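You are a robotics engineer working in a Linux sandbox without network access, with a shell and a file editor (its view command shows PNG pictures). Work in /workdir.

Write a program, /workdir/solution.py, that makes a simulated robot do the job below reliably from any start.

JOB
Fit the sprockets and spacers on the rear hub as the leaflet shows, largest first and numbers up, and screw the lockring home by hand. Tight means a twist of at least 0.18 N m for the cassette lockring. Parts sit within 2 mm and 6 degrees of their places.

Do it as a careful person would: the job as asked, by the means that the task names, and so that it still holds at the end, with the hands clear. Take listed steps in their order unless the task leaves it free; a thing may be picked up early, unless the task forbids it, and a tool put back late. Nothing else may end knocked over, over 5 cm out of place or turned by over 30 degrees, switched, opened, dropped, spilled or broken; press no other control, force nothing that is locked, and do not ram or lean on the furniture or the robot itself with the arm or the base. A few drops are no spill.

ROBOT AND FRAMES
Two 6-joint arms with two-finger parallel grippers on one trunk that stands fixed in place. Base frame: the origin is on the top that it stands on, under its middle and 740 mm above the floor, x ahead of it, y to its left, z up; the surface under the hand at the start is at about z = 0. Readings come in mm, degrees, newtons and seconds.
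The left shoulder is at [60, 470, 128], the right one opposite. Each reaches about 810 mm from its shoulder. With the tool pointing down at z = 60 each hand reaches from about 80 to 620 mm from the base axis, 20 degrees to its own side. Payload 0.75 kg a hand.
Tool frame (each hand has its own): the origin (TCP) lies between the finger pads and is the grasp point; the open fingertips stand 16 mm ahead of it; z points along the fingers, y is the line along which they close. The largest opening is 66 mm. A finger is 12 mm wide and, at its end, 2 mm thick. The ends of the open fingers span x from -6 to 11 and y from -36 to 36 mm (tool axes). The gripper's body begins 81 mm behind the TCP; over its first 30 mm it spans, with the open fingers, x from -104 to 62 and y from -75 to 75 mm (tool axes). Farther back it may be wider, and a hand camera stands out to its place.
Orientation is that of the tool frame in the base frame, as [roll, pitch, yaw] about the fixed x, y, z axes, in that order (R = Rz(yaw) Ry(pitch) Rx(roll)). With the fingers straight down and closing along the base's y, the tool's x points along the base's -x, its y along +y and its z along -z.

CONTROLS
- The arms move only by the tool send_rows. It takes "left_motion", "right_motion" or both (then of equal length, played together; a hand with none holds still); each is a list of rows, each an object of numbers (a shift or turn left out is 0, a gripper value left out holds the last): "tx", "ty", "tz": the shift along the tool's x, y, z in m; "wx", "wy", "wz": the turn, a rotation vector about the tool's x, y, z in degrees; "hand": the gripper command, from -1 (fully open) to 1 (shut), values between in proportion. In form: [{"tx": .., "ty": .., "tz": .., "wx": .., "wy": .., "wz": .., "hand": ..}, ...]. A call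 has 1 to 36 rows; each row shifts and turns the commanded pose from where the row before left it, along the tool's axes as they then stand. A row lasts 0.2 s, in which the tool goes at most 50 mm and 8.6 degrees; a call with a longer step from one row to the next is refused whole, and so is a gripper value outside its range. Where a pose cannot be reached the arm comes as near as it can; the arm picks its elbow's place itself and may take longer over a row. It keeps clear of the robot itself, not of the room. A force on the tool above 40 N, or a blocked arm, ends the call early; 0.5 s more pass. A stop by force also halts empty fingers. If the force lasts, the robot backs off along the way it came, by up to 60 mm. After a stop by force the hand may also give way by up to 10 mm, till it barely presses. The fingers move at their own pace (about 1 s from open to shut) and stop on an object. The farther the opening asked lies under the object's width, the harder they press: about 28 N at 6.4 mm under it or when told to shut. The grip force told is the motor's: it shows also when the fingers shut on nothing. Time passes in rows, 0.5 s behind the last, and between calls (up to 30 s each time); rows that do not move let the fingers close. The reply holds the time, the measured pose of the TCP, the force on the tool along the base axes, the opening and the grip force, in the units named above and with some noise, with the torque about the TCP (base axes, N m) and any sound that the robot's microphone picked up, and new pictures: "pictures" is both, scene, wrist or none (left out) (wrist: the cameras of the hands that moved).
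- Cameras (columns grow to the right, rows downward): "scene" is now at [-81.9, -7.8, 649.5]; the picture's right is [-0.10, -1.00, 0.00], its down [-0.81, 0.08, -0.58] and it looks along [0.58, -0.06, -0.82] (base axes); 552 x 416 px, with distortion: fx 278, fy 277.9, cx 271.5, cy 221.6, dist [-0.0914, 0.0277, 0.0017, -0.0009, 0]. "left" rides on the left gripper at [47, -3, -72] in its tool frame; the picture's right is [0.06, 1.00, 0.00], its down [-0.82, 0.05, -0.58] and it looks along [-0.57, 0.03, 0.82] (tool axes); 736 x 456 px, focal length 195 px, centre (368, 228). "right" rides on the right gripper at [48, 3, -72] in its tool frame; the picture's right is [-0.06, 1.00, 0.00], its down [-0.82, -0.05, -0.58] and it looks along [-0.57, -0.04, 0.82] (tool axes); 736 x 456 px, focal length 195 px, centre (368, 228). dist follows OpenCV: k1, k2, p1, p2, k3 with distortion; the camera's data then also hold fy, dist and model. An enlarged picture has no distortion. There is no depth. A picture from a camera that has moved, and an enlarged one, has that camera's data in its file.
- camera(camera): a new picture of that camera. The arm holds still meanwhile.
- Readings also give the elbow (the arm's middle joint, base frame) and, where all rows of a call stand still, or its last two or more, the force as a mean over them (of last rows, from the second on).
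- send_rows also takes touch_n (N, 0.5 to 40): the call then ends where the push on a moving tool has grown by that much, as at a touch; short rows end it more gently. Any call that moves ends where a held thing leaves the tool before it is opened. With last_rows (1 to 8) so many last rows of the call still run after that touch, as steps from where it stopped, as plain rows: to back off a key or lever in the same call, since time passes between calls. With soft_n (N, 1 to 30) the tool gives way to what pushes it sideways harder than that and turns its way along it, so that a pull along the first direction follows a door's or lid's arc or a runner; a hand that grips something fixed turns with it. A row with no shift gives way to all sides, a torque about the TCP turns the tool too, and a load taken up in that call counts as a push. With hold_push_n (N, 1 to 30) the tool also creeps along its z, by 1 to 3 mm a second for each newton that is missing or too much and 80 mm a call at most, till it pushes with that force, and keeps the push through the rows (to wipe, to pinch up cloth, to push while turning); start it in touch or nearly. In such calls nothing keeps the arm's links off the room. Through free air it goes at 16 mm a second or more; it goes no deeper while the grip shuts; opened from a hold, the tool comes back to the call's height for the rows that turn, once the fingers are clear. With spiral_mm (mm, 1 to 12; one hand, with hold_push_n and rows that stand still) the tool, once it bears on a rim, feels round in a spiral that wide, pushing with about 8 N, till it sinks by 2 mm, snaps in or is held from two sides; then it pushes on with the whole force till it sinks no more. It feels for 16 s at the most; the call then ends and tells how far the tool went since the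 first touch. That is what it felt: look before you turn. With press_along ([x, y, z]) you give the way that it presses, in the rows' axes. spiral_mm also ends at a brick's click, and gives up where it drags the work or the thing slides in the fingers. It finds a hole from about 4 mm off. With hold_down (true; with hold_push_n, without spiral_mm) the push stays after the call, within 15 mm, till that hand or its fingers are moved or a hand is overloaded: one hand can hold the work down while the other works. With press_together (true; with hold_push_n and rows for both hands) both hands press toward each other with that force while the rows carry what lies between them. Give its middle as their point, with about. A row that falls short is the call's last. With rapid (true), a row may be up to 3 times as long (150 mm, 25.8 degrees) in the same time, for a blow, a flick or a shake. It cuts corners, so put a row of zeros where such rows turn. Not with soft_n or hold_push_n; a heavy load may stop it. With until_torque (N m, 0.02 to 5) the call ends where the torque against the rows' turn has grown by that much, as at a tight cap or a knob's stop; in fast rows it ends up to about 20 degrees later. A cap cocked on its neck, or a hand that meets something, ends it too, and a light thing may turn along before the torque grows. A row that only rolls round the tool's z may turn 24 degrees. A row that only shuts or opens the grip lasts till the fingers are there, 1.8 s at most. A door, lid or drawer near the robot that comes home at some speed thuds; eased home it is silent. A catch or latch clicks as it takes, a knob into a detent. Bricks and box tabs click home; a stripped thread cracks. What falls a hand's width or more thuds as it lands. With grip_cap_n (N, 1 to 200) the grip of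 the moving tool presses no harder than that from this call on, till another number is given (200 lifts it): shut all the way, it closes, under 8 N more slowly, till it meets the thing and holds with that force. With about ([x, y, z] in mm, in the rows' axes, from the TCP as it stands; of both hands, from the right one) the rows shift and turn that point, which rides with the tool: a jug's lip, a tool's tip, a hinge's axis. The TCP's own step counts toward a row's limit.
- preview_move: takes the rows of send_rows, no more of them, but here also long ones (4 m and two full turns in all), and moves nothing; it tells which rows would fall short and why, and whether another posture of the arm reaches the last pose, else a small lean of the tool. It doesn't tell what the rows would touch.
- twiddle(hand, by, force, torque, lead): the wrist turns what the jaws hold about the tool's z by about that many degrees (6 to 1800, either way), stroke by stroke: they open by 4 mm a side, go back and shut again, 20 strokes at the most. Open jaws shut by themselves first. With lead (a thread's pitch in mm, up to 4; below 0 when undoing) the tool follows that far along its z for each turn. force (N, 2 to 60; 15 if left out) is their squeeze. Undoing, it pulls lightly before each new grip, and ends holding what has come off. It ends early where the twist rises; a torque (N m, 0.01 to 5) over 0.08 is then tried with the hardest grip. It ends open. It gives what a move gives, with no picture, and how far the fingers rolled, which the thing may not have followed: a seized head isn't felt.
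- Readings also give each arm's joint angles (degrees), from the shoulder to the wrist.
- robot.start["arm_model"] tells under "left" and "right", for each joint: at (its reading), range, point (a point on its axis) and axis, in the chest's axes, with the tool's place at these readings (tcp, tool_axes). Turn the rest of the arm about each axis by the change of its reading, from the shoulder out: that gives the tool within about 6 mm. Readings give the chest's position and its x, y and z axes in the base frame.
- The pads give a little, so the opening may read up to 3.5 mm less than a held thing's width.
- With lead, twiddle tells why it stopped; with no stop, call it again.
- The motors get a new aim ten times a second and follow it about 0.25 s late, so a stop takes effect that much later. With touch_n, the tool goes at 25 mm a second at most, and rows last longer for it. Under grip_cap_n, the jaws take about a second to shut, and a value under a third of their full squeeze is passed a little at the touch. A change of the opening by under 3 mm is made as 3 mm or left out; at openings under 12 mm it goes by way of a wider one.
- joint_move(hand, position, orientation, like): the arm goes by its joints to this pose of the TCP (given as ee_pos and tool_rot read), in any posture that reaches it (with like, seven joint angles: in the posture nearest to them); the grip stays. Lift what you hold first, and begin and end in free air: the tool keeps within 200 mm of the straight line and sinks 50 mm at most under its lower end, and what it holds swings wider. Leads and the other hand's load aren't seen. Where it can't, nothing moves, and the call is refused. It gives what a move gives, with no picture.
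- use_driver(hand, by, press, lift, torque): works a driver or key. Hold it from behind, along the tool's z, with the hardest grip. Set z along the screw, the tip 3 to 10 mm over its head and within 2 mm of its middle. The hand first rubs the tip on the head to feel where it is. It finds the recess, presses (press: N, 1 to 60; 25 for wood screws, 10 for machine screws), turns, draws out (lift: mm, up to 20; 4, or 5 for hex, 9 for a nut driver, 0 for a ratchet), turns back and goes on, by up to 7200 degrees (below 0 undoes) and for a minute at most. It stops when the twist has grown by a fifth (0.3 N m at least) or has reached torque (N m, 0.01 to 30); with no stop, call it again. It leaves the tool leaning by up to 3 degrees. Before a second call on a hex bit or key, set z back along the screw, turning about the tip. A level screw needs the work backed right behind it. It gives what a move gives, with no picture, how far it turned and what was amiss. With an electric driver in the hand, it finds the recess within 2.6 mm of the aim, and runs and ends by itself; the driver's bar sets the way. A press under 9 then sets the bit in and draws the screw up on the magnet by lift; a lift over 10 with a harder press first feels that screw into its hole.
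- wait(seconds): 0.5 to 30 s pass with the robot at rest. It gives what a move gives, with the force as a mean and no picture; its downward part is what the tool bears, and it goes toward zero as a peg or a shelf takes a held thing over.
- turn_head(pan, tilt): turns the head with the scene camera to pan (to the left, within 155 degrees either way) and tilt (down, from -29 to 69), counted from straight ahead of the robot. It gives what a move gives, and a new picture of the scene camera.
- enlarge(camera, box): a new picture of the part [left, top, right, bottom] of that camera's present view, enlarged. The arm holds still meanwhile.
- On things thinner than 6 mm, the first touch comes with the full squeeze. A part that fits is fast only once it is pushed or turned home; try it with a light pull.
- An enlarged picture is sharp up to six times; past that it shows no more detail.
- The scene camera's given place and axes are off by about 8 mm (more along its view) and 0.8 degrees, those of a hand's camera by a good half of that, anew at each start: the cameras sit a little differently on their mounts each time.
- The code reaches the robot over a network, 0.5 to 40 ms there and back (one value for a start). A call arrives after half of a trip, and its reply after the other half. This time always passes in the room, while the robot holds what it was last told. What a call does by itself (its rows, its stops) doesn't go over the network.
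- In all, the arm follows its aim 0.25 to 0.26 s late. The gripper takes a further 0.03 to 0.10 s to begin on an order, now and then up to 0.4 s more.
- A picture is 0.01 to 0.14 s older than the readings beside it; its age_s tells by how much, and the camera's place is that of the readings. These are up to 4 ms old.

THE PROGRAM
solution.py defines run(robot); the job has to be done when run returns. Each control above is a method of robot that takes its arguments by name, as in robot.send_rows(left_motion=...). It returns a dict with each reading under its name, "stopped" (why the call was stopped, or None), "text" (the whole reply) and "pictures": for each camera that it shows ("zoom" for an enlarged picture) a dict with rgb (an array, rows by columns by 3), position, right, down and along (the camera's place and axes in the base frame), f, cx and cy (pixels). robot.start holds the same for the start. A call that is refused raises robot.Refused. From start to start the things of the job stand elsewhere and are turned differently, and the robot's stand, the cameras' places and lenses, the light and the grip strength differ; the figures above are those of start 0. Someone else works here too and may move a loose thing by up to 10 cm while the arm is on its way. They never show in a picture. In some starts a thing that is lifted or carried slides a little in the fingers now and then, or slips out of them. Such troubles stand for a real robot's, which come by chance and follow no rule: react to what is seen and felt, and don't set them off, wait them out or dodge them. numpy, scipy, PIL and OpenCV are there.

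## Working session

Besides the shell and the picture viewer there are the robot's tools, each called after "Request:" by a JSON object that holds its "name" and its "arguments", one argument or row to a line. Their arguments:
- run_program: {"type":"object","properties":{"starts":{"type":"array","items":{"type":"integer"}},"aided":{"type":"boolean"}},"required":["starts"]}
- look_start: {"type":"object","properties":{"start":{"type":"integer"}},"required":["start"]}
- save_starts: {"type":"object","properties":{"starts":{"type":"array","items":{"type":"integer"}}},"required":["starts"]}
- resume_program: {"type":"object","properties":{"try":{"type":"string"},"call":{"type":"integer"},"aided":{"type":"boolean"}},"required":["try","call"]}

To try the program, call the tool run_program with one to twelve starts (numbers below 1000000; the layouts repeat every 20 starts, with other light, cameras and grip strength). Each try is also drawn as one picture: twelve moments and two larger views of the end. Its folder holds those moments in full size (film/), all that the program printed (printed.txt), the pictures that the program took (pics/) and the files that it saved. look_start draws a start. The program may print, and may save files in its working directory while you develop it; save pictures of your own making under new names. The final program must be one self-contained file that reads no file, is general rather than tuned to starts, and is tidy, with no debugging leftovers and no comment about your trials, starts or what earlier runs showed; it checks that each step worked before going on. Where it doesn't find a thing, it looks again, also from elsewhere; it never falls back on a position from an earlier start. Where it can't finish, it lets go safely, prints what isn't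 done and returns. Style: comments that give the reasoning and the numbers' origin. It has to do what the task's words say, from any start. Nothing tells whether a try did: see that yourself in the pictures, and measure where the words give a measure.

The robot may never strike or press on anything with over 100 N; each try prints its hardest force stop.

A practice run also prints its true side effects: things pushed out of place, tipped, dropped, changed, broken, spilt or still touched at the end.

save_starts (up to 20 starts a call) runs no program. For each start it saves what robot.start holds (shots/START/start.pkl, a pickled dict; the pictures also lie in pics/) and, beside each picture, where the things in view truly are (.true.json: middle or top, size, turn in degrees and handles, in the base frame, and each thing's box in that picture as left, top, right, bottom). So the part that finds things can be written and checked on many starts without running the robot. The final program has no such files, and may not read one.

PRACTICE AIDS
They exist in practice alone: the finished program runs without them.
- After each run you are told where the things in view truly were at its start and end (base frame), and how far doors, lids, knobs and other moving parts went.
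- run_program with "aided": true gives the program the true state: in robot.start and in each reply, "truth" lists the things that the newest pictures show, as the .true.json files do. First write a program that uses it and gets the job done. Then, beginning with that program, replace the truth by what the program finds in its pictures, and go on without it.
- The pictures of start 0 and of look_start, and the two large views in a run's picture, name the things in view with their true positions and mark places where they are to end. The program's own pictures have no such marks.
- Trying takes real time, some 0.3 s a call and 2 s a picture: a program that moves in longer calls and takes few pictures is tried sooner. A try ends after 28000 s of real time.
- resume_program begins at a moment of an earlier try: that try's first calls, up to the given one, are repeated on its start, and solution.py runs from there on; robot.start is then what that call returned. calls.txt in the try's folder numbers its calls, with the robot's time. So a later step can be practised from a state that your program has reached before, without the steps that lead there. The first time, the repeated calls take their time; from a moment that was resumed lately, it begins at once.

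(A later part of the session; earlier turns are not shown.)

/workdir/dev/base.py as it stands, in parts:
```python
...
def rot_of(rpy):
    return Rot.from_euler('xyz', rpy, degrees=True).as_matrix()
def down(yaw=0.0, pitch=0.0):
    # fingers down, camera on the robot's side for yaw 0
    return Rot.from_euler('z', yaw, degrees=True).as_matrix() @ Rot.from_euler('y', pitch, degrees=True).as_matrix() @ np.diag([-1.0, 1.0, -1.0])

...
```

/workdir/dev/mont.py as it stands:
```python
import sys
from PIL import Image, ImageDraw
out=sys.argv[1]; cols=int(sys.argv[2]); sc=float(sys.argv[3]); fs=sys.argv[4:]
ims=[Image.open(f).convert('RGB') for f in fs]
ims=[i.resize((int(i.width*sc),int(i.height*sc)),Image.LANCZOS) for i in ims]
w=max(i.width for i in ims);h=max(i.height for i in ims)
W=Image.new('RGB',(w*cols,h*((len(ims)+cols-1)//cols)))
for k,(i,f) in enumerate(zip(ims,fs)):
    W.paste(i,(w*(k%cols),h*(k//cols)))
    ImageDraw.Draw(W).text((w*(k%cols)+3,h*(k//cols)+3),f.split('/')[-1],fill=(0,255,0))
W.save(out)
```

```bash
cd /workdir; cat runs/005_start0/printed.txt | head -90 | cut -c1-150; cd runs/005_start0/pics; ls *.png | tr '\n' ' '; python3 /workdir/dev/mont.py /tmp/a.png 3 0.9 *_zoom.png
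```

```text
right go [ 250. -330.  250.] err [-1.6  0.6  2.8] rot [ 0.6 -0.2 -0.1] F [2.7, 3.1, 2.2] None
left go [370.  20. 185.] err [2.  2.3 0.5] rot [-0.   0.   0.3] F [-5.3, 8.7, -4.2] None
[0, 0, 0] 3.6 [372.2  22.1 186.5] [ 0.2 -0.2  1. ] [-179.9, 0.1, 160.3] [-4.7, 8.5, -3.9] [55.1, 48.7, 0.0, 20.9, 0.0, 110.4, 35.4]
[0, 0, 0] 4.3 [372.2  22.1 186.5] [0. 0. 0.] [-179.9, 0.1, 160.3] [-5.1, 7.5, -2.5] [55.1, 48.7, 0.0, 20.8, 0.0, 110.4, 35.4]
[0, 0, 0] 5.0 [372.2  22.1 186.5] [0. 0. 0.] [-179.9, 0.1, 160.3] [-6.8, 7.6, -2.6] [55.1, 48.7, 0.0, 20.8, 0.0, 110.4, 35.4]
[1, 0, 0] 5.8 [372.2  22.1 186.5] [0. 0. 0.] [-179.9, 0.1, 160.3] [-4.8, 8.1, -3.3] [55.1, 48.7, 0.0, 20.8, 0.0, 110.4, 35.4]
[1, 0, 0] 6.5 [372.1  20.6 186.9] [-0.1 -1.5  0.4] [-179.9, 0.0, 160.0] [-3.4, 6.2, -1.9] [55.2, 50.4, 0.0, 17.4, 0.1, 112.1, 35.2]
[1, 0, 0] 7.2 [372.1  20.5 187.1] [ 0.  -0.1  0.2] [-179.9, 0.1, 160.0] [-3.4, 6.0, -2.6] [55.2, 50.4, 0.0, 17.3, 0.1, 112.2, 35.2]
[1, 0, 0] 7.9 [372.   19.8 187. ] [-0.1 -0.7 -0.1] [-179.9, 0.1, 160.0] [-3.0, 5.4, -1.8] [55.3, 51.2, 0.0, 15.8, 0.1, 112.9, 35.2]
[1, 0, 0] 8.6 [373.1  20.  187.2] [1.1 0.2 0.2] [-179.9, 0.1, 160.1] [-3.0, 4.1, -0.1] [55.2, 51.8, 0.0, 14.5, 0.0, 113.5, 35.2]
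[1, 0, 0] 9.3 [373.9  20.1 186.1] [ 0.8  0.1 -1.1] [-179.9, 0.2, 160.0] [0.3, -0.3, 0.6] [55.1, 52.9, 0.0, 12.5, 0.0, 114.4, 35.1]
[1, 0, 0] 10.1 [373.8  20.4 184.9] [-0.1  0.3 -1.2] [179.9, 0.0, 160.1] [0.2, -0.7, 0.5] [55.1, 52.9, 0.0, 12.9, 0.0, 114.3, 35.1]
[1, 0, 0] 10.8 [373.9  20.4 184.8] [ 0.1  0.  -0.1] [179.9, 0.0, 160.1] [-0.4, -0.1, 1.6] [55.1, 52.9, 0.0, 12.9, 0.0, 114.3, 35.1]
[-1, 0, 0] 11.5 [373.9  20.4 184.7] [ 0.   0.  -0.1] [179.9, -0.1, 160.1] [0.3, -0.5, 0.7] [55.1, 52.9, 0.0, 12.9, 0.0, 114.3, 35.1]
[-1, 0, 0] 12.2 [373.6  20.9 185.8] [-0.3  0.5  1.1] [179.9, -0.1, 160.1] [-2.4, 2.9, -0.8] [55.1, 52.1, 0.0, 14.3, 0.0, 113.7, 35.1]
[-1, 0, 0] 12.9 [373.6  20.2 174.8] [  0.   -0.7 -11. ] [179.3, -1.0, 160.0] [4.0, -6.2, 0.6] [55.1, 52.1, 0.0, 16.6, 0.1, 112.6, 35.1]
[-1, 0, 0] 13.6 [370.6  19.3 172.7] [-3.  -0.9 -2.1] [179.2, -1.1, 159.9] [8.0, -11.7, 1.8] [55.4, 50.2, 0.0, 20.7, 0.0, 110.5, 35.3]
[-1, 0, 0] 14.3 [370.8  19.6 172.3] [ 0.2  0.3 -0.4] [179.1, -1.2, 159.9] [7.0, -11.6, 1.9] [55.4, 50.2, 0.0, 20.9, 0.0, 110.5, 35.3]
[-1, 0, 0] 15.1 [370.8  19.7 172.5] [0.  0.1 0.2] [179.1, -1.2, 159.9] [6.3, -10.8, 1.7] [55.4, 50.1, 0.0, 20.9, 0.0, 110.5, 35.3]
[-1, 0, 0] 15.8 [370.4  20.3 172.4] [-0.4  0.6 -0.1] [179.1, -1.2, 160.0] [8.1, -12.3, 2.8] [55.4, 49.5, 0.0, 22.1, 0.0, 109.9, 35.3]
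[-1, 0, 0] 16.5 [370.   20.8 172.7] [-0.4  0.5  0.3] [179.1, -1.1, 160.1] [9.2, -12.5, 3.5] [55.4, 48.9, 0.0, 23.2, 0.0, 109.4, 35.4]
[-1, 0, 0] 17.2 [369.5  21.4 172.7] [-0.5  0.6  0. ] [179.1, -1.2, 160.1] [9.6, -12.4, 2.7] [55.4, 48.5, 0.0, 24.0, 0.0, 109.0, 35.4]
[-1, 0, 0] 18.0 [368.3  21.9 173.5] [-1.2  0.5  0.8] [179.2, -1.1, 160.1] [6.9, -9.0, 2.4] [55.5, 47.5, 0.0, 25.9, 0.0, 108.1, 35.5]
[-1, 0, 0] 18.8 [367.4  21.5 173.8] [-0.9 -0.4  0.3] [179.2, -1.1, 160.1] [9.3, -12.3, 2.6] [55.6, 47.5, 0.0, 25.8, 0.0, 108.1, 35.6]
[-1, 0, 0] 19.5 [366.9  21.  173.7] [-0.5 -0.5 -0.1] [179.2, -1.1, 160.1] [4.4, -5.9, -0.5] [55.7, 47.4, 0.0, 25.9, 0.0, 108.1, 35.7]
[-1, 0, 0] 20.2 [366.6  21.5 172.7] [-0.3  0.5 -1. ] [179.1, -1.2, 160.1] [10.1, -14.6, 2.9] [55.7, 47.2, 0.0, 26.5, 0.0, 107.8, 35.7]
[-1, 0, 0] 20.9 [363.6  21.1 173.6] [-3.  -0.4  0.9] [179.2, -1.1, 160.1] [9.7, -14.3, 3.8] [55.9, 46.4, 0.0, 27.8, 0.0, 107.2, 35.9]
[1, 0, 0] 21.6 [364.2  20.7 174.6] [ 0.6 -0.4  1. ] [179.3, -0.9, 160.1] [-1.4, 2.6, -4.6] [55.9, 46.3, 0.0, 27.9, 0.0, 107.0, 35.9]
[1, 0, 0] 22.3 [364.3  20.4 180.1] [ 0.1 -0.3  5.5] [179.7, -0.4, 160.1] [-1.2, 2.9, -2.1] [55.9, 46.2, 0.0, 27.0, 0.0, 107.4, 35.9]
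[1, 0, 0] 23.1 [364.3  20.3 182.5] [ 0.  -0.1  2.4] [179.8, -0.2, 160.1] [-5.7, 8.7, -4.4] [55.9, 46.1, 0.0, 26.7, 0.0, 107.5, 35.9]
[1, 0, 0] 23.8 [364.5  20.8 184.3] [0.2 0.5 1.8] [179.9, 0.0, 160.0] [-7.1, 9.0, -4.5] [55.9, 46.0, 0.0, 26.5, 0.0, 107.6, 35.8]
[1, 0, 0] 24.5 [365.7  20.8 186. ] [1.2 0.  1.7] [180.0, 0.1, 160.0] [-7.3, 10.8, -4.7] [55.8, 46.5, 0.0, 25.2, 0.0, 108.3, 35.7]
[1, 0, 0] 25.3 [366.2  20.3 186.1] [ 0.5 -0.5  0.1] [180.0, 0.1, 160.0] [-6.4, 9.3, -3.3] [55.7, 47.1, 0.0, 23.9, 0.0, 108.9, 35.7]
[0, 1, 0] 26.0 [366.7  20.4 186.3] [0.5 0.1 0.2] [180.0, 0.1, 160.0] [-7.2, 9.4, -3.8] [55.7, 47.1, 0.0, 23.9, 0.0, 108.9, 35.6]
[0, 1, 0] 26.7 [367.5  21.2 182.7] [ 0.8  0.8 -3.6] [179.7, -0.3, 160.0] [3.9, -6.7, 2.7] [55.6, 47.3, 0.0, 24.2, 0.0, 108.9, 35.5]
[0, 1, 0] 27.7 [367.8  22.3 172.8] [ 0.3  1.1 -9.9] [179.2, -1.1, 160.0] [0.5, -1.0, -2.5] [55.5, 47.0, 0.0, 26.8, 0.0, 107.6, 35.4]
[0, 1, 0] 28.4 [368.2  22.5 171.9] [ 0.4  0.2 -0.9] [179.1, -1.2, 160.0] [9.6, -13.8, 3.4] [55.4, 47.0, 0.0, 27.0, 0.0, 107.5, 35.4]
[0, 1, 0] 29.1 [368.1  22.8 172.2] [-0.1  0.3  0.3] [179.1, -1.2, 160.0] [9.3, -13.9, 4.3] [55.4, 46.9, 0.0, 27.2, 0.0, 107.4, 35.4]
[0, 1, 0] 29.8 [367.2  24.3 172.6] [-0.9  1.5  0.4] [179.1, -1.2, 160.0] [9.8, -14.2, 4.2] [55.4, 45.9, 0.0, 29.0, 0.0, 106.6, 35.4]
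[0, 1, 0] 30.7 [367.1  24.4 172.4] [-0.1  0.1 -0.2] [179.1, -1.2, 160.0] [10.2, -14.0, 5.3] [55.4, 45.8, 0.0, 29.1, 0.0, 106.5, 35.4]
[0, 1, 0] 31.5 [367.3  26.  172.5] [0.2 1.6 0.1] [179.1, -1.1, 160.0] [9.2, -13.9, 3.8] [55.3, 45.0, 0.0, 30.6, 0.0, 105.8, 35.3]
[0, 1, 0] 32.3 [367.5  27.7 171.9] [ 0.2  1.7 -0.6] [179.1, -1.2, 160.1] [9.4, -13.6, 4.6] [55.2, 44.4, 0.0, 31.9, 0.0, 105.2, 35.2]
[0, 1, 0] 33.0 [367.4  28.2 171.4] [-0.1  0.5 -0.5] [179.1, -1.2, 160.0] [10.1, -14.0, 3.7] [55.2, 44.1, 0.0, 32.6, 0.0, 104.8, 35.2]
[0, -1, 0] 33.7 [367.9  28.2 176.3] [0.5 0.  4.9] [179.4, -0.8, 160.0] [-3.2, 4.5, -3.3] [55.1, 43.9, 0.0, 32.0, 0.0, 105.1, 35.1]
[0, -1, 0] 34.4 [367.9  28.2 176.6] [0.  0.  0.3] [179.4, -0.7, 160.0] [-2.4, 4.2, -4.9] [55.1, 43.9, 0.0, 32.0, 0.0, 105.1, 35.1]
[0, -1, 0] 35.2 [368.2  28.2 182.5] [0.3 0.  5.9] [179.8, -0.2, 160.0] [-6.5, 7.9, -4.3] [55.1, 43.7, 0.0, 31.0, 0.0, 105.6, 35.1]
[0, -1, 0] 36.0 [368.5  27.5 186.1] [ 0.3 -0.7  3.6] [180.0, 0.1, 160.0] [-6.0, 7.9, -3.3] [55.1, 43.9, 0.0, 30.0, 0.0, 106.0, 35.1]
[0, -1, 0] 36.7 [369.2  26.4 186.1] [ 0.7 -1.1  0. ] [-180.0, 0.1, 160.1] [-7.0, 11.0, -4.7] [55.1, 44.5, 0.0, 28.9, 0.0, 106.5, 35.2]
[0, -1, 0] 37.4 [369.3  25.9 186.4] [ 0.1 -0.5  0.3] [-180.0, 0.1, 160.1] [-6.8, 11.0, -4.0] [55.2, 44.9, 0.0, 28.1, 0.0, 106.9, 35.2]
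[0, -1, 0] 38.1 [369.8  25.1 186.7] [ 0.5 -0.8  0.3] [-180.0, 0.1, 160.1] [-8.0, 10.5, -4.2] [55.2, 45.6, 0.0, 26.8, 0.0, 107.6, 35.2]
[0, -1, 0] 38.8 [369.7  24.8 186.9] [-0.1 -0.3  0.2] [-180.0, 0.1, 160.1] [-7.1, 11.2, -4.5] [55.2, 45.8, 0.0, 26.4, 0.0, 107.8, 35.3]
[0, -1, 0] 39.5 [369.4  23.1 186.3] [-0.3 -1.7 -0.6] [-180.0, 0.1, 160.1] [-6.5, 11.4, -3.3] [55.3, 46.3, 0.0, 25.5, 0.0, 108.1, 35.4]
[0, -1, 0] 40.3 [369.2  22.4 186.1] [-0.2 -0.7 -0.2] [-180.0, 0.1, 160.1] [-7.7, 10.8, -4.8] [55.4, 46.8, 0.0, 24.6, 0.0, 108.6, 35.4]
[0, -1, 0] 41.0 [368.9  21.9 186.3] [-0.3 -0.5  0.2] [-180.0, 0.1, 160.1] [-6.9, 10.2, -4.3] [55.4, 47.1, 0.0, 23.9, 0.0, 109.0, 35.5]
[0, -1, 0] 41.7 [368.7  19.9 185.3] [-0.2 -2.  -1. ] [-180.0, 0.1, 160.1] [-5.9, 9.3, -3.5] [55.6, 48.1, 0.0, 22.3, 0.0, 109.6, 35.6]
[0, -1, 0] 42.4 [369.1  18.5 185.9] [ 0.4 -1.4  0.6] [180.0, 0.1, 160.0] [-5.6, 7.5, -3.5] [55.6, 49.6, 0.0, 19.2, 0.0, 111.1, 35.6]
[0, -1, 0] 43.1 [366.8  17.3 183.3] [-2.3 -1.2 -2.6] [179.8, -0.2, 159.9] [3.2, -4.0, 2.1] [55.9, 49.6, 0.0, 19.7, 0.0, 110.9, 35.7]
[0, -1, 0] 43.9 [368.4  16.9 186. ] [ 1.6 -0.4  2.7] [-179.9, 0.1, 160.0] [-3.1, 5.0, -1.5] [55.7, 51.4, 0.0, 15.7, 0.0, 112.9, 35.7]
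[0, -1, 0] 44.6 [367.1  15.4 187. ] [-1.3 -1.5  1. ] [-179.9, 0.3, 159.9] [-0.7, 0.4, 1.0] [56.0, 52.5, 0.0, 13.3, 0.0, 114.0, 35.9]
[0, 1, 0] 45.3 [367.1  15.6 185.6] [ 0.   0.2 -1.4] [-180.0, 0.0, 160.0] [-0.4, -0.7, 0.8] [56.0, 52.9, 0.0, 12.8, 0.0, 114.3, 35.9]
[0, 1, 0] 46.0 [367.1  15.9 185.5] [ 0.   0.3 -0.1] [179.9, 0.0, 160.0] [-1.4, 1.5, 0.2] [55.9, 52.4, 0.0, 13.8, 0.0, 113.9, 35.9]
[0, 1, 0] 46.7 [368.1  16.5 185.3] [ 1.   0.6 -0.2] [179.9, 0.0, 160.0] [-0.6, -0.3, 0.6] [55.8, 52.6, 0.0, 13.3, 0.0, 114.1, 35.8]
[0, 1, 0] 47.5 [369.9  17.9 172.8] [  1.8   1.4 -12.5] [179.1, -1.2, 160.1] [5.3, -8.1, -0.6] [55.6, 51.6, 0.0, 17.9, 0.0, 112.0, 35.7]
[0, 1, 0] 48.2 [368.1  18.5 172.7] [-1.8  0.6 -0.1] [179.2, -1.1, 160.0] [7.1, -11.7, 1.5] [55.7, 49.5, 0.0, 21.9, 0.0, 109.9, 35.7]
[0, 1, 0] 49.0 [368.3  18.6 171.9] [ 0.2  0.1 -0.8] [179.1, -1.2, 160.0] [7.6, -12.8, 2.6] [55.7, 49.4, 0.0, 22.5, 0.0, 109.6, 35.6]
[0, 0, 1] 49.7 [368.3  18.8 172.1] [0.  0.2 0.2] [179.1, -1.1, 160.0] [0.6, -0.7, -2.4] [55.7, 49.2, 0.0, 22.7, 0.0, 109.5, 35.6]
[0, 0, 1] 50.4 [368.8  20.7 182.5] [ 0.5  1.9 10.4] [179.7, -0.4, 160.1] [-2.9, 5.0, -3.1] [55.5, 49.0, 0.0, 21.1, 0.0, 110.5, 35.5]
[0, 0, 1] 51.1 [370.6  21.9 189.8] [1.8 1.2 7.3] [-179.9, 0.1, 160.2] [-5.1, 6.9, -3.1] [55.2, 49.1, 0.0, 19.3, 0.0, 111.5, 35.4]
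[0, 0, 1] 51.8 [370.4  21.9 190.8] [-0.2  0.   1. ] [-179.9, 0.1, 160.2] [-5.3, 6.7, -1.9] [55.3, 49.7, 0.0, 18.0, 0.0, 112.3, 35.4]
[0, 0, 1] 52.5 [367.7  20.4 185.4] [-2.7 -1.5 -5.4] [179.6, -0.5, 159.9] [4.7, -5.0, 2.6] [55.6, 49.6, 0.0, 19.3, 0.0, 111.7, 35.5]
[0, 0, 1] 53.4 [370.1  22.2 188.3] [2.4 1.8 2.9] [179.8, -0.2, 160.1] [-3.8, 5.9, -2.4] [55.3, 49.6, 0.0, 18.6, 0.0, 112.1, 35.4]
[0, 0, 1] 54.3 [369.7  22.  193.7] [-0.4 -0.2  5.4] [-179.9, 0.1, 160.1] [-3.7, 5.5, -1.8] [55.4, 50.4, 0.0, 16.0, 0.0, 113.4, 35.4]
[0, 0, 1] 55.0 [368.   21.1 194.4] [-1.7 -0.9  0.7] [-179.9, 0.1, 160.0] [-2.7, 5.0, -1.5] [55.6, 50.8, 0.0, 15.2, 0.0, 113.9, 35.5]
[0, 0, -1] 55.7 [367.3  20.3 193.4] [-0.7 -0.8 -1. ] [-180.0, 0.1, 159.9] [-2.3, 2.9, 0.5] [55.7, 51.6, 0.0, 13.7, 0.0, 114.7, 35.5]
[0, 0, -1] 56.4 [367.8  20.5 193.7] [0.5 0.2 0.3] [-180.0, 0.1, 160.0] [-1.3, 1.7, 0.8] [55.6, 51.6, 0.0, 13.7, 0.0, 114.7, 35.6]
[0, 0, -1] 57.2 [370.8  22.1 193.3] [ 3.   1.6 -0.4] [-179.9, 0.2, 160.3] [0.6, 0.7, 1.2] [55.2, 51.2, 0.0, 14.4, 0.0, 114.1, 35.5]
[0, 0, -1] 58.1 [366.7  18.7 178.1] [ -4.1  -3.4 -15.2] [179.2, -1.1, 159.8] [5.1, -8.6, 0.1] [55.8, 50.8, 0.0, 18.5, 0.0, 112.1, 35.6]
[0, 0, -1] 58.8 [367.6  19.3 175.6] [ 0.9  0.6 -2.5] [179.1, -1.1, 160.0] [6.6, -12.2, 2.2] [55.7, 49.8, 0.0, 20.8, 0.0, 110.8, 35.6]
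[0, 0, -1] 59.5 [368.   19.7 175.5] [ 0.4  0.4 -0.1] [179.1, -1.1, 160.0] [2.8, -4.1, -0.6] [55.6, 49.8, 0.0, 20.9, 0.0, 110.8, 35.6]
[0, 0, -1] 60.2 [367.7  19.3 175.4] [-0.3 -0.4 -0.1] [179.2, -1.0, 160.0] [-1.5, 1.5, -3.2] [55.7, 49.4, 0.0, 21.8, 0.0, 110.2, 35.6]
[0, 0, -1] 60.9 [367.9  19.2 173.2] [ 0.2 -0.1 -2.2] [179.2, -1.1, 160.0] [7.7, -11.6, 2.5] [55.7, 49.0, 0.0, 23.0, 0.0, 109.5, 35.6]
[0, 0, -1] 61.6 [367.3  19.8 172.2] [-0.6  0.6 -1. ] [179.1, -1.1, 160.0] [8.9, -12.8, 3.5] [55.7, 48.1, 0.0, 24.9, 0.0, 108.5, 35.6]
[0, 0, -1] 62.4 [367.6  19.7 175.8] [ 0.3 -0.1  3.6] [179.5, -0.7, 160.0] [-2.4, 3.5, -4.0] [55.7, 47.8, 0.0, 24.7, 0.0, 108.4, 35.6]
[0, 0, -1] 63.1 [367.7  19.8 172.4] [ 0.1  0.1 -3.4] [179.2, -1.0, 160.0] [7.7, -11.5, 3.4] [55.7, 48.0, 0.0, 24.9, 0.0, 108.3, 35.6]
[0, 0, -1] 63.8 [367.6  19.9 169.7] [-0.1  0.1 -2.7] [179.1, -1.2, 160.0] [9.1, -13.5, 3.6] [55.7, 47.8, 0.0, 25.9, 0.0, 107.8, 35.6]
[0, 0, 0] 64.5 [367.7  19.8 169.5] [ 0.1 -0.1 -0.2] [179.1, -1.1, 160.0] [8.2, -13.8, 3.5] [55.7, 47.8, 0.0, 26.0, 0.0, 107.7, 35.6]
[0, 0, 0] 65.2 [367.7  19.8 169.6] [0.  0.  0.1] [179.1, -1.1, 160.0] [7.6, -13.2, 2.8] [55.7, 47.8, 0.0, 26.0, 0.0, 107.6, 35.6]
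[0, 0, 0] 66.0 [367.7  19.9 169.7] [0.  0.1 0.1] [179.1, -1.1, 160.0] [8.4, -12.4, 3.9] [55.7, 47.8, 0.0, 26.1, 0.0, 107.6, 35.6]
real 33.90209341049194
left go [370.  20. 185.] err [-1.7  1.  10.8] rot [-0.86 -0.32 -0.  ] F [3.2, -4.2, 1.9] None
000_left.png 000_right.png 000_scene.png 103_left.png 104_zoom.png 106_left.png 107_zoom.png 109_left.png 110_zoom.png 113_left.png 114_zoom.png 116_left.png 117_zoom.png 120_left.png 121_zoom.png 123_left.png 124_zoom.png 129_scene.png 130_zoom.png 133_scene.png 134_zoom.png 
```

View /tmp/a.png

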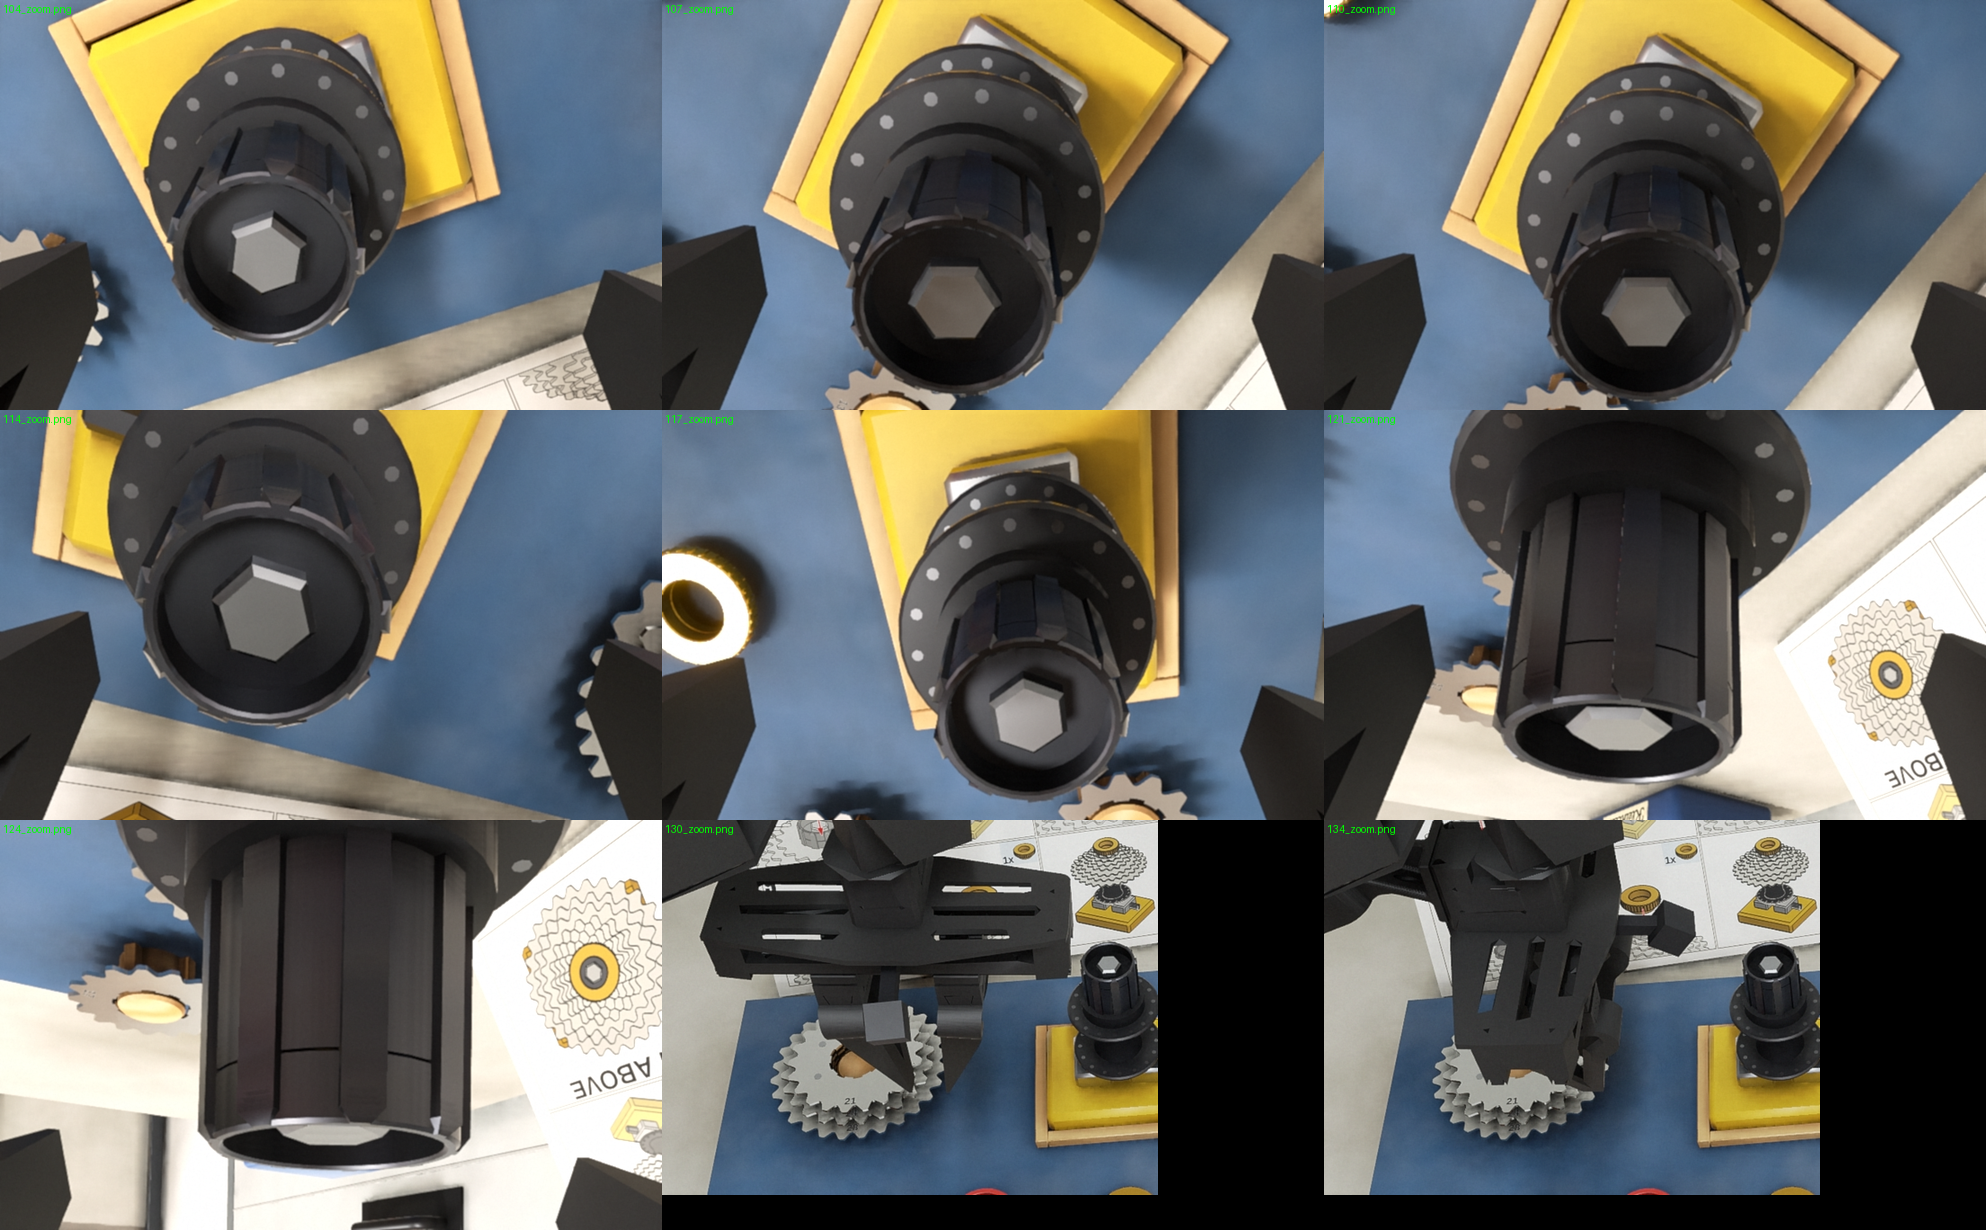

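```bash
cd /workdir && cat > dev/kin.py <<'EOF'
import numpy as np
from scipy.spatial.transform import Rotation as Rot
def rv2m(v):
    return Rot.from_rotvec(v).as_matrix()
def m2rv(R):
    return Rot.from_matrix(R).as_rotvec()
def T_of(p, R):
    T = np.eye(4); T[:3, :3] = R; T[:3, 3] = p; return T
class Kin:
    def __init__(s, start, h):
        m = start['arm_model'][h]; k = [0, 1, 3, 4, 5, 6]
        C = np.array(start['chest axes']).T; c = np.array(start['chest position'])
        s.q0 = np.radians(np.array(m['at'])[k]); s.lim = np.radians(np.array(m['range'])[k])
        s.pt = np.array(m['point'])[k] @ C.T + c
        s.ax = np.array(m['axis'])[k] @ C.T; s.ax /= np.linalg.norm(s.ax, axis=1)[:, None]
        U, _, V = np.linalg.svd(C @ np.array(m['tool_axes']).T)
        s.T0 = T_of(C @ np.array(m['tcp']) + c, U @ V)
    def fk(s, q, jac=False):
        T = np.eye(4); ax = []; pt = []
        for a, p, d in zip(s.ax, s.pt, q - s.q0):
            ax.append(T[:3, :3] @ a); pt.append(T[:3, :3] @ p + T[:3, 3])
            R = rv2m(a * d); T = T @ T_of(p - R @ p, R)
        T = T @ s.T0
        if not jac: return T
        ax = np.array(ax); pt = np.array(pt)
        return T, np.vstack([np.cross(ax, T[:3, 3] - pt).T, ax.T])
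    def ik(s, T, q, n=60):
        q = q.copy()
        for i in range(n):
            F, J = s.fk(q, True)
            e = np.r_[T[:3, 3] - F[:3, 3], 200 * m2rv(T[:3, :3] @ F[:3, :3].T)]
            if np.linalg.norm(e) < 1e-3: break
            J = J * np.array([1, 1, 1, 200, 200, 200])[:, None]
            d = np.linalg.solve(J.T @ J + 1.0 * np.eye(6), J.T @ e)
            q = np.clip(q + d * min(1, 0.3 / np.abs(d).max()), s.lim[:, 0], s.lim[:, 1])
        return q, np.linalg.norm(e)
EOF
cat > /tmp/an.py <<'EOF'
import sys; sys.path.insert(0,'/workdir/dev')
from kin import *; from base import *
import re,pickle
st=pickle.load(open('/workdir/shots/0/start.pkl','rb'))
K=Kin(st,'left')
print(K.T0, rot_of(st['left_tool_rot']))
C=T_of([370,20,185],down(-20))
for l in open('/workdir/runs/005_start0/printed.txt'):
    if not l.startswith('['): continue
    v=[float(x) for x in re.findall(r'-?\d+\.?\d*',l)]
    d=v[:3];p=v[4:7];rpy=v[10:13];F=np.array(v[13:16]);q=np.radians(np.array(v[16:23])[[0,1,3,4,5,6]])
    C[:3,3]+=d
    qc,e=K.ik(C,q)
    T,J=K.fk(q,True)
    print(d,v[3],'qc',np.degrees(qc)[[0,1,2,4]],'qc-q',np.degrees(qc-q),'tau',(J[:3].T@F/1000)[:3],'fkerr',T[:3,3]-p)
EOF
python3 /tmp/an.py | cut -c1-170 | head -95
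```

```text
[[ -1.     0.    -0.01 279.07]
 [  0.     1.     0.01  72.11]
 [  0.01   0.01  -1.   296.4 ]
 [  0.     0.     0.     1.  ]] [[-1.    0.   -0.01]
 [ 0.    1.    0.01]
 [ 0.01  0.01 -1.  ]]
[0.0, 0.0, 0.0] 3.6 qc [ 55.42  49.23  20.12 110.69] qc-q [ 0.32  0.53 -0.78  0.02  0.29 -0.03] tau [-0.55  1.57  2.02] fkerr [-0.05  0.36 -0.29]
[0.0, 0.0, 0.0] 4.3 qc [ 55.42  49.23  20.12 110.69] qc-q [ 0.32  0.53 -0.68  0.02  0.29 -0.03] tau [-0.06  0.83  1.56] fkerr [0.04 0.23 0.2 ]
[0.0, 0.0, 0.0] 5.0 qc [ 55.42  49.23  20.12 110.69] qc-q [ 0.32  0.53 -0.68  0.02  0.29 -0.03] tau [0.67 0.83 1.69] fkerr [0.04 0.23 0.2 ]
[1.0, 0.0, 0.0] 5.8 qc [ 55.34  49.92  18.76 111.35] qc-q [ 0.24  1.22 -2.04  0.02  0.95 -0.12] tau [-0.38  1.25  1.82] fkerr [0.04 0.23 0.2 ]
[1.0, 0.0, 0.0] 6.5 qc [ 55.25  50.77  17.09 112.17] qc-q [ 0.05  0.37 -0.31 -0.08  0.07 -0.01] tau [-0.41  0.63  1.14] fkerr [-0.22  0.02  0.17]
[1.0, 0.0, 0.0] 7.2 qc [ 55.17  51.98  14.7  113.36] qc-q [-0.03  1.58 -2.6  -0.08  1.16 -0.09] tau [-0.35  1.01  1.31] fkerr [-0.34  0.28  0.45]
[1.0, 0.0, 0.0] 7.9 qc [ 55.08  55.55   7.52 116.94] qc-q [-0.22  4.35 -8.28 -0.08  4.04 -0.17] tau [-0.33  0.62  1.  ] fkerr [-0.68 -0.05  0.16]
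[1.0, 0.0, 0.0] 8.6 qc [ 55.    54.03  10.65 115.36] qc-q [-0.2   2.23 -3.85  0.02  1.86 -0.26] tau [ 0.07 -0.25  0.43] fkerr [-0.53  0.18  0.48]
[1.0, 0.0, 0.0] 9.3 qc [ 54.91  62.08   2.   123.44] qc-q [ -0.19   9.18 -10.5    0.03   9.04  -0.24] tau [-0.04 -0.3  -0.2 ] fkerr [-0.15  0.07  0.62]
[1.0, 0.0, 0.0] 10.1 qc [ 54.82  50.59  17.69 111.75] qc-q [-0.28 -2.31  4.79  0.02 -2.55 -0.33] tau [ 0.13 -0.24 -0.19] fkerr [-0.15 -0.09 -0.09]
[1.0, 0.0, 0.0] 10.8 qc [ 54.74  53.73  11.15 115.16] qc-q [-0.36  0.83 -1.75  0.02  0.86 -0.42] tau [ 0.21 -0.89 -0.43] fkerr [-0.25 -0.09  0.01]
[-1.0, 0.0, 0.0] 11.5 qc [ 54.82  50.59  17.69 111.75] qc-q [-0.28 -2.31  4.79  0.02 -2.55 -0.33] tau [ 0.02 -0.35 -0.24] fkerr [-0.25 -0.09  0.11]
[-1.0, 0.0, 0.0] 12.2 qc [ 54.91  50.68  17.46 111.9 ] qc-q [-0.19 -1.42  3.16  0.02 -1.8  -0.25] tau [0.17 0.22 0.52] fkerr [-0.31 -0.08 -0.03]
[-1.0, 0.0, 0.0] 12.9 qc [ 55.    47.44  23.94 108.6 ] qc-q [-0.1  -4.66  7.34 -0.08 -4.   -0.17] tau [ 0.15  0.01 -0.83] fkerr [-0.33  0.1  -0.11]
[-1.0, 0.0, 0.0] 13.6 qc [ 55.08  53.99  10.69 115.36] qc-q [ -0.32   3.79 -10.01   0.02   4.86  -0.28] tau [ 0.04 -0.35 -1.94] fkerr [-0.04  0.43  0.18]
[-1.0, 0.0, 0.0] 14.3 qc [ 55.17  51.98  14.69 113.36] qc-q [-0.23  1.78 -6.21  0.02  2.86 -0.19] tau [ 0.45 -0.45 -1.91] fkerr [-0.44  0.42 -0.39]
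[-1.0, 0.0, 0.0] 15.1 qc [ 55.25  50.77  17.1  112.17] qc-q [-0.15  0.67 -3.8   0.02  1.67 -0.11] tau [ 0.52 -0.37 -1.75] fkerr [-0.48  0.38  0.36]
[-1.0, 0.0, 0.0] 15.8 qc [ 55.34  49.92  18.76 111.35] qc-q [-0.06  0.42 -3.34  0.02  1.45 -0.02] tau [ 0.18 -0.87 -2.33] fkerr [-0.39  0.23  0.29]
[-1.0, 0.0, 0.0] 16.5 qc [ 55.42  49.23  20.12 110.69] qc-q [ 0.02  0.33 -3.08  0.02  1.29 -0.03] tau [-0.26 -1.21 -2.65] fkerr [-0.43  0.36  0.29]
[-1.0, 0.0, 0.0] 17.2 qc [ 55.51  48.62  21.3  110.12] qc-q [ 0.11  0.12 -2.7   0.02  1.12  0.05] tau [-0.47 -0.77 -2.47] fkerr [-0.18  0.12  0.14]
[-1.0, 0.0, 0.0] 18.0 qc [ 55.6   48.08  22.35 109.61] qc-q [ 0.1   0.58 -3.55  0.02  1.51  0.04] tau [-0.32 -0.8  -1.97] fkerr [-0.52  0.19 -0.58]
[-1.0, 0.0, 0.0] 18.8 qc [ 55.68  47.58  23.3  109.15] qc-q [ 0.08  0.08 -2.5   0.02  1.05  0.02] tau [-0.39 -0.72 -2.48] fkerr [-0.29 -0.11 -0.38]
[-1.0, 0.0, 0.0] 19.5 qc [ 55.77  47.12  24.19 108.73] qc-q [ 0.07 -0.28 -1.71  0.02  0.63  0.01] tau [-0.17  0.61 -0.69] fkerr [-0.73  0.08  0.17]
[-1.0, 0.0, 0.0] 20.2 qc [ 55.86  46.69  25.01 108.34] qc-q [ 0.16 -0.51 -1.49  0.02  0.54  0.1 ] tau [-0.06 -0.78 -2.87] fkerr [-0.61 -0.16  0.08]
[-1.0, 0.0, 0.0] 20.9 qc [ 55.95  46.28  25.79 107.97] qc-q [ 0.05 -0.12 -2.01  0.02  0.77 -0.02] tau [-0.   -1.27 -3.12] fkerr [0.15 0.16 0.28]
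[1.0, 0.0, 0.0] 21.6 qc [ 55.86  46.69  25.01 108.34] qc-q [-0.04  0.39 -2.89  0.02  1.34 -0.1 ] tau [-0.16  2.36  1.66] fkerr [-0.22  0.22 -0.28]
[1.0, 0.0, 0.0] 22.3 qc [ 55.77  47.12  24.19 108.73] qc-q [-0.13  0.92 -2.81  0.02  1.33 -0.19] tau [-0.34  0.98  0.95] fkerr [-0.13  0.24 -0.34]
[1.0, 0.0, 0.0] 23.1 qc [ 55.68  47.58  23.3  109.15] qc-q [-0.22  1.48 -3.4   0.02  1.65 -0.28] tau [-0.09  1.83  2.41] fkerr [-0.05  0.22 -0.3 ]
[1.0, 0.0, 0.0] 23.8 qc [ 55.6   48.08  22.35 109.61] qc-q [-0.3   2.08 -4.15  0.02  2.01 -0.26] tau [0.45 1.8  2.54] fkerr [-0.28 -0.23 -0.15]
[1.0, 0.0, 0.0] 24.5 qc [ 55.51  48.62  21.3  110.12] qc-q [-0.29  2.12 -3.9   0.02  1.82 -0.25] tau [-0.02  1.8   2.71] fkerr [-0.42 -0.11 -0.12]
[1.0, 0.0, 0.0] 25.3 qc [ 55.42  49.23  20.12 110.69] qc-q [-0.28  2.13 -3.78  0.02  1.79 -0.33] tau [0.02 1.14 2.09] fkerr [0.36 0.21 0.54]
[0.0, 1.0, 0.0] 26.0 qc [ 55.36  48.37  21.78 109.89] qc-q [-0.34  1.27 -2.12  0.02  0.99 -0.29] tau [0.35 1.38 2.29] fkerr [-0.14  0.11  0.34]
[0.0, 1.0, 0.0] 26.7 qc [ 55.3   47.63  23.22 109.2 ] qc-q [-0.3   0.33 -0.98  0.02  0.3  -0.25] tau [ 0.31 -1.04 -1.57] fkerr [-0.35  0.12  0.56]
[0.0, 1.0, 0.0] 27.7 qc [ 55.25  46.96  24.49 108.58] qc-q [-0.25 -0.04 -2.31  0.02  0.98 -0.22] tau [0.08 1.41 0.58] fkerr [-0.28  0.17  0.38]
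[0.0, 1.0, 0.0] 28.4 qc [ 55.18  46.35  25.66 108.03] qc-q [-0.22 -0.65 -1.34  0.02  0.53 -0.28] tau [-0.03 -1.11 -2.93] fkerr [0.06 0.55 0.28]
[0.0, 1.0, 0.0] 29.1 qc [ 55.12  45.79  26.73 107.52] qc-q [-0.28 -1.11 -0.47  0.02  0.12 -0.34] tau [ 0.13 -1.6  -3.18] fkerr [ 0.09  0.37 -0.07]
[0.0, 1.0, 0.0] 29.8 qc [ 55.06  45.25  27.74 107.04] qc-q [-0.34 -0.65 -1.26  0.02  0.44 -0.4 ] tau [ 0.   -1.51 -3.29] fkerr [-0.    0.3   0.01]
[0.0, 1.0, 0.0] 30.7 qc [ 55.    44.75  28.69 106.6 ] qc-q [-0.4  -1.05 -0.41  0.02  0.1  -0.46] tau [-0.24 -2.09 -3.61] fkerr [0.13 0.15 0.65]
[0.0, 1.0, 0.0] 31.5 qc [ 54.94  44.27  29.59 106.18] qc-q [-0.36 -0.73 -1.01  0.02  0.38 -0.42] tau [ 0.19 -1.3  -3.17] fkerr [-0.1   0.25  0.57]
[0.0, 1.0, 0.0] 32.3 qc [ 54.88  43.82  30.44 105.78] qc-q [-0.32 -0.58 -1.46  0.02  0.58 -0.38] tau [ 0.03 -1.75 -3.44] fkerr [-0.24  0.12  0.28]
[0.0, 1.0, 0.0] 33.0 qc [ 54.82  43.38  31.26 105.4 ] qc-q [-0.38 -0.72 -1.34  0.02  0.6  -0.44] tau [-0.16 -1.24 -3.32] fkerr [-0.38 -0.04  0.06]
[0.0, -1.0, 0.0] 33.7 qc [ 54.88  43.82  30.44 105.78] qc-q [-0.22 -0.08 -1.56  0.02  0.68 -0.28] tau [0.03 1.51 1.65] fkerr [-0.03  0.38  0.07]
[0.0, -1.0, 0.0] 34.4 qc [ 54.94  44.27  29.59 106.18] qc-q [-0.16  0.37 -2.41  0.02  1.08 -0.22] tau [-0.24  2.41  2.02] fkerr [-0.03  0.38 -0.23]
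[0.0, -1.0, 0.0] 35.2 qc [ 55.    44.75  28.69 106.6 ] qc-q [-0.1   1.05 -2.31  0.02  1.   -0.16] tau [0.43 1.75 2.47] fkerr [-0.2   0.19  0.79]
[0.0, -1.0, 0.0] 36.0 qc [ 55.06  45.25  27.74 107.04] qc-q [-0.04  1.35 -2.26  0.02  1.04 -0.1 ] tau [0.21 1.2  2.11] fkerr [0.   0.18 0.35]
[0.0, -1.0, 0.0] 36.7 qc [ 55.12  45.79  26.74 107.52] qc-q [ 0.02  1.29 -2.16  0.02  1.02 -0.14] tau [-0.3   1.78  2.84] fkerr [-0.08  0.39  0.22]
[0.0, -1.0, 0.0] 37.4 qc [ 55.18  46.35  25.66 108.03] qc-q [-0.02  1.45 -2.44  0.02  1.13 -0.08] tau [-0.38  1.41  2.6 ] fkerr [-0.61 -0.14  0.16]
[0.0, -1.0, 0.0] 38.1 qc [ 55.25  46.96  24.49 108.58] qc-q [ 0.05  1.36 -2.31  0.02  0.98 -0.02] tau [0.31 1.51 2.64] fkerr [-0.67  0.02 -0.26]
[0.0, -1.0, 0.0] 38.8 qc [ 55.3   47.63  23.22 109.2 ] qc-q [ 0.1   1.83 -3.18  0.02  1.4  -0.05] tau [-0.31  1.67  2.72] fkerr [-0.41  0.11 -0.36]
[0.0, -1.0, 0.0] 39.5 qc [ 55.36  48.37  21.78 109.89] qc-q [ 0.06  2.07 -3.72  0.02  1.79 -0.09] tau [-0.63  1.03  2.33] fkerr [-0.24  0.33 -0.01]
[0.0, -1.0, 0.0] 40.3 qc [ 55.42  49.23  20.12 110.69] qc-q [ 0.02  2.43 -4.48  0.02  2.09 -0.03] tau [0.11 1.84 2.74] fkerr [-0.58  0.15 -0.08]
[0.0, -1.0, 0.0] 41.0 qc [ 55.48  50.28  18.07 111.69] qc-q [ 0.08  3.18 -5.83  0.02  2.69 -0.07] tau [-0.06  1.62  2.48] fkerr [-0.19  0.51  0.34]
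[0.0, -1.0, 0.0] 41.7 qc [ 55.54  51.81  15.03 113.2 ] qc-q [-0.06  3.71 -7.27  0.02  3.6  -0.11] tau [-0.21  1.28  2.08] fkerr [-0.58  0.01 -0.26]
[0.0, -1.0, 0.0] 42.4 qc [ 55.6   54.37   9.93 115.74] qc-q [ 0.    4.77 -9.27  0.02  4.64 -0.05] tau [0.21 1.37 1.83] fkerr [-0.17  0.23  0.05]
[0.0, -1.0, 0.0] 43.1 qc [ 55.66  45.41  28.05 106.45] qc-q [-0.24 -4.19  8.35  0.02 -4.45 -0.1 ] tau [-0.22 -0.87 -1.07] fkerr [-0.3  -0.09  0.2 ]
[0.0, -1.0, 0.0] 43.9 qc [ 55.72  45.88  27.2  106.92] qc-q [ 0.02 -5.52 11.5   0.02 -5.98 -0.04] tau [-0.14  0.48  0.9 ] fkerr [ 0.23  0.58 -0.27]
[0.0, -1.0, 0.0] 44.6 qc [ 55.78  53.4   11.76 114.88] qc-q [-0.22  0.9  -1.54  0.02  0.88 -0.18] tau [ 0.2  -0.59 -0.22] fkerr [-0.49 -0.05 -0.27]
[0.0, 1.0, 0.0] 45.3 qc [ 55.72  61.72   2.   123.07] qc-q [ -0.28   8.82 -10.8    0.03   8.77  -0.23] tau [ 0.4  -0.42 -0.25] fkerr [-0.48 -0.27 -0.31]
[0.0, 1.0, 0.0] 46.0 qc [ 55.66  54.05  10.64 115.35] qc-q [-0.24  1.65 -3.16  0.02  1.45 -0.3 ] tau [ 0.17 -0.23  0.1 ] fkerr [ 0.06  0.34 -0.2 ]
[0.0, 1.0, 0.0] 46.7 qc [ 55.6   56.8    5.02 118.2 ] qc-q [-0.2   4.2  -8.28  0.03  4.1  -0.25] tau [ 0.36 -0.33 -0.16] fkerr [-0.05  0.13  0.47]
[0.0, 1.0, 0.0] 47.5 qc [ 55.54  51.81  15.03 113.2 ] qc-q [-0.06  0.21 -2.87  0.02  1.2  -0.21] tau [ 0.11  0.76 -0.75] fkerr [-0.54  0.2   0.38]
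[0.0, 1.0, 0.0] 48.2 qc [ 55.48  50.28  18.07 111.7 ] qc-q [-0.22  0.78 -3.83  0.02  1.8  -0.27] tau [ 0.4  -0.2  -1.84] fkerr [-0.25  0.11  0.97]
[0.0, 1.0, 0.0] 49.0 qc [ 55.42  49.23  20.12 110.69] qc-q [-0.28 -0.17 -2.38  0.02  1.09 -0.23] tau [ 0.51 -0.77 -2.31] fkerr [-0.52  0.12 -0.24]
[0.0, 0.0, 1.0] 49.7 qc [ 55.42  49.69  19.02 111.34] qc-q [-0.28  0.49 -3.68  0.02  1.84 -0.23] tau [-0.06  1.35  0.57] fkerr [-0.62  0.07  0.48]
[0.0, 0.0, 1.0] 50.4 qc [ 55.42  50.24  17.72 112.08] qc-q [-0.08  1.24 -3.38  0.02  1.58 -0.13] tau [-0.24  1.38  1.43] fkerr [-0.01 -0.09 -0.13]
[0.0, 0.0, 1.0] 51.1 qc [ 55.42  50.97  16.08 112.99] qc-q [ 0.22  1.87 -3.22  0.02  1.49 -0.03] tau [0.13 1.16 1.63] fkerr [0.29 0.71 0.42]
[0.0, 0.0, 1.0] 51.8 qc [ 55.42  52.18  13.46 114.4 ] qc-q [ 0.12  2.48 -4.54  0.02  2.1  -0.03] tau [0.29 0.5  1.26] fkerr [-0.38  0.28  0.03]
[0.0, 0.0, 1.0] 52.5 qc [ 55.42  53.06  11.5  115.47] qc-q [-0.18  3.46 -7.8   0.02  3.77 -0.13] tau [-0.57 -1.03 -1.34] fkerr [-0.04  0.19  0.07]
[0.0, 0.0, 1.0] 53.4 qc [ 55.42  54.89   7.64 117.5 ] qc-q [  0.12   5.29 -10.96   0.02   5.4   -0.03] tau [-0.13  0.88  1.29] fkerr [-0.26  0.25  0.57]
[0.0, 0.0, 1.0] 54.3 qc [ 55.42  53.34  10.61 116.09] qc-q [ 0.02  2.94 -5.39  0.02  2.69 -0.03] tau [-0.04  0.54  1.02] fkerr [-0.55 -0.23  0.12]
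[0.0, 0.0, 1.0] 55.0 qc [ 55.42  51.18  14.8  114.06] qc-q [-0.18  0.38 -0.4   0.02  0.16 -0.13] tau [-0.33  0.45  0.85] fkerr [-0.52 -0.25 -0.55]
[0.0, 0.0, -1.0] 55.7 qc [ 55.42  54.02   9.17 116.85] qc-q [-0.28  2.42 -4.53  0.02  2.15 -0.13] tau [ 0.14 -0.51  0.14] fkerr [-0.54 -0.08  0.  ]
[0.0, 0.0, -1.0] 56.4 qc [ 55.42  58.11   2.   120.73] qc-q [ -0.18   6.51 -11.7    0.03   6.03  -0.23] tau [ 0.06 -0.58 -0.06] fkerr [-0.26  0.25 -0.3 ]
[0.0, 0.0, -1.0] 57.2 qc [ 55.42  55.54   6.49 117.98] qc-q [ 0.22  4.34 -7.91  0.03  3.88 -0.13] tau [-0.49 -0.67 -0.31] fkerr [0.28 0.23 0.58]
[0.0, 0.0, -1.0] 58.1 qc [ 55.42  52.18  13.46 114.39] qc-q [-0.38  1.38 -5.04  0.02  2.29 -0.23] tau [ 0.34  0.44 -0.96] fkerr [-0.04 -0.03 -0.17]
[0.0, 0.0, -1.0] 58.8 qc [ 55.42  50.97  16.08 112.99] qc-q [-0.28  1.17 -4.72  0.02  2.19 -0.23] tau [ 0.78 -0.54 -1.99] fkerr [-0.27  0.08  0.63]
[0.0, 0.0, -1.0] 59.5 qc [ 55.42  50.24  17.72 112.08] qc-q [-0.18  0.44 -3.18  0.02  1.28 -0.23] tau [ 0.    0.56 -0.33] fkerr [0.02 0.36 0.25]
[0.0, 0.0, -1.0] 60.2 qc [ 55.42  49.69  19.02 111.34] qc-q [-0.28  0.29 -2.78  0.02  1.14 -0.23] tau [0.21 1.65 1.11] fkerr [-0.38  0.09 -0.27]
[0.0, 0.0, -1.0] 60.9 qc [ 55.42  49.23  20.12 110.69] qc-q [-0.28  0.23 -2.88  0.02  1.19 -0.23] tau [ 0.1  -0.74 -2.19] fkerr [-0.62  0.26 -0.18]
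[0.0, 0.0, -1.0] 61.6 qc [ 55.42  48.83  21.1  110.11] qc-q [-0.28  0.73 -3.8   0.02  1.61 -0.24] tau [-0.07 -1.22 -2.73] fkerr [-0.5   0.36 -0.02]
[0.0, 0.0, -1.0] 62.4 qc [ 55.42  48.47  21.99 109.58] qc-q [-0.28  0.67 -2.71  0.02  1.18 -0.24] tau [0.   1.98 1.6 ] fkerr [-0.52  0.05  0.21]
[0.0, 0.0, -1.0] 63.1 qc [ 55.42  48.15  22.81 109.08] qc-q [-0.28  0.15 -2.09  0.02  0.78 -0.24] tau [ 0.07 -1.23 -2.5 ] fkerr [-0.55 -0.15  0.72]
[0.0, 0.0, -1.0] 63.8 qc [ 55.42  47.86  23.57 108.6 ] qc-q [-0.28  0.06 -2.33  0.02  0.8  -0.24] tau [ 0.05 -1.28 -2.9 ] fkerr [-0.67  0.07  0.35]
[0.0, 0.0, 0.0] 64.5 qc [ 55.42  47.86  23.57 108.6 ] qc-q [-0.28  0.06 -2.43  0.02  0.9  -0.24] tau [ 0.55 -1.24 -2.85] fkerr [-0.69  0.05  0.04]
[0.0, 0.0, 0.0] 65.2 qc [ 55.42  47.86  23.57 108.6 ] qc-q [-0.28  0.06 -2.43  0.02  1.   -0.24] tau [ 0.64 -0.9  -2.55] fkerr [-0.49 -0.24 -0.07]
[0.0, 0.0, 0.0] 66.0 qc [ 55.42  47.86  23.57 108.6 ] qc-q [-0.28  0.06 -2.53  0.02  1.   -0.24] tau [ 0.03 -1.51 -2.85] fkerr [-0.61 -0.17 -0.66]
```

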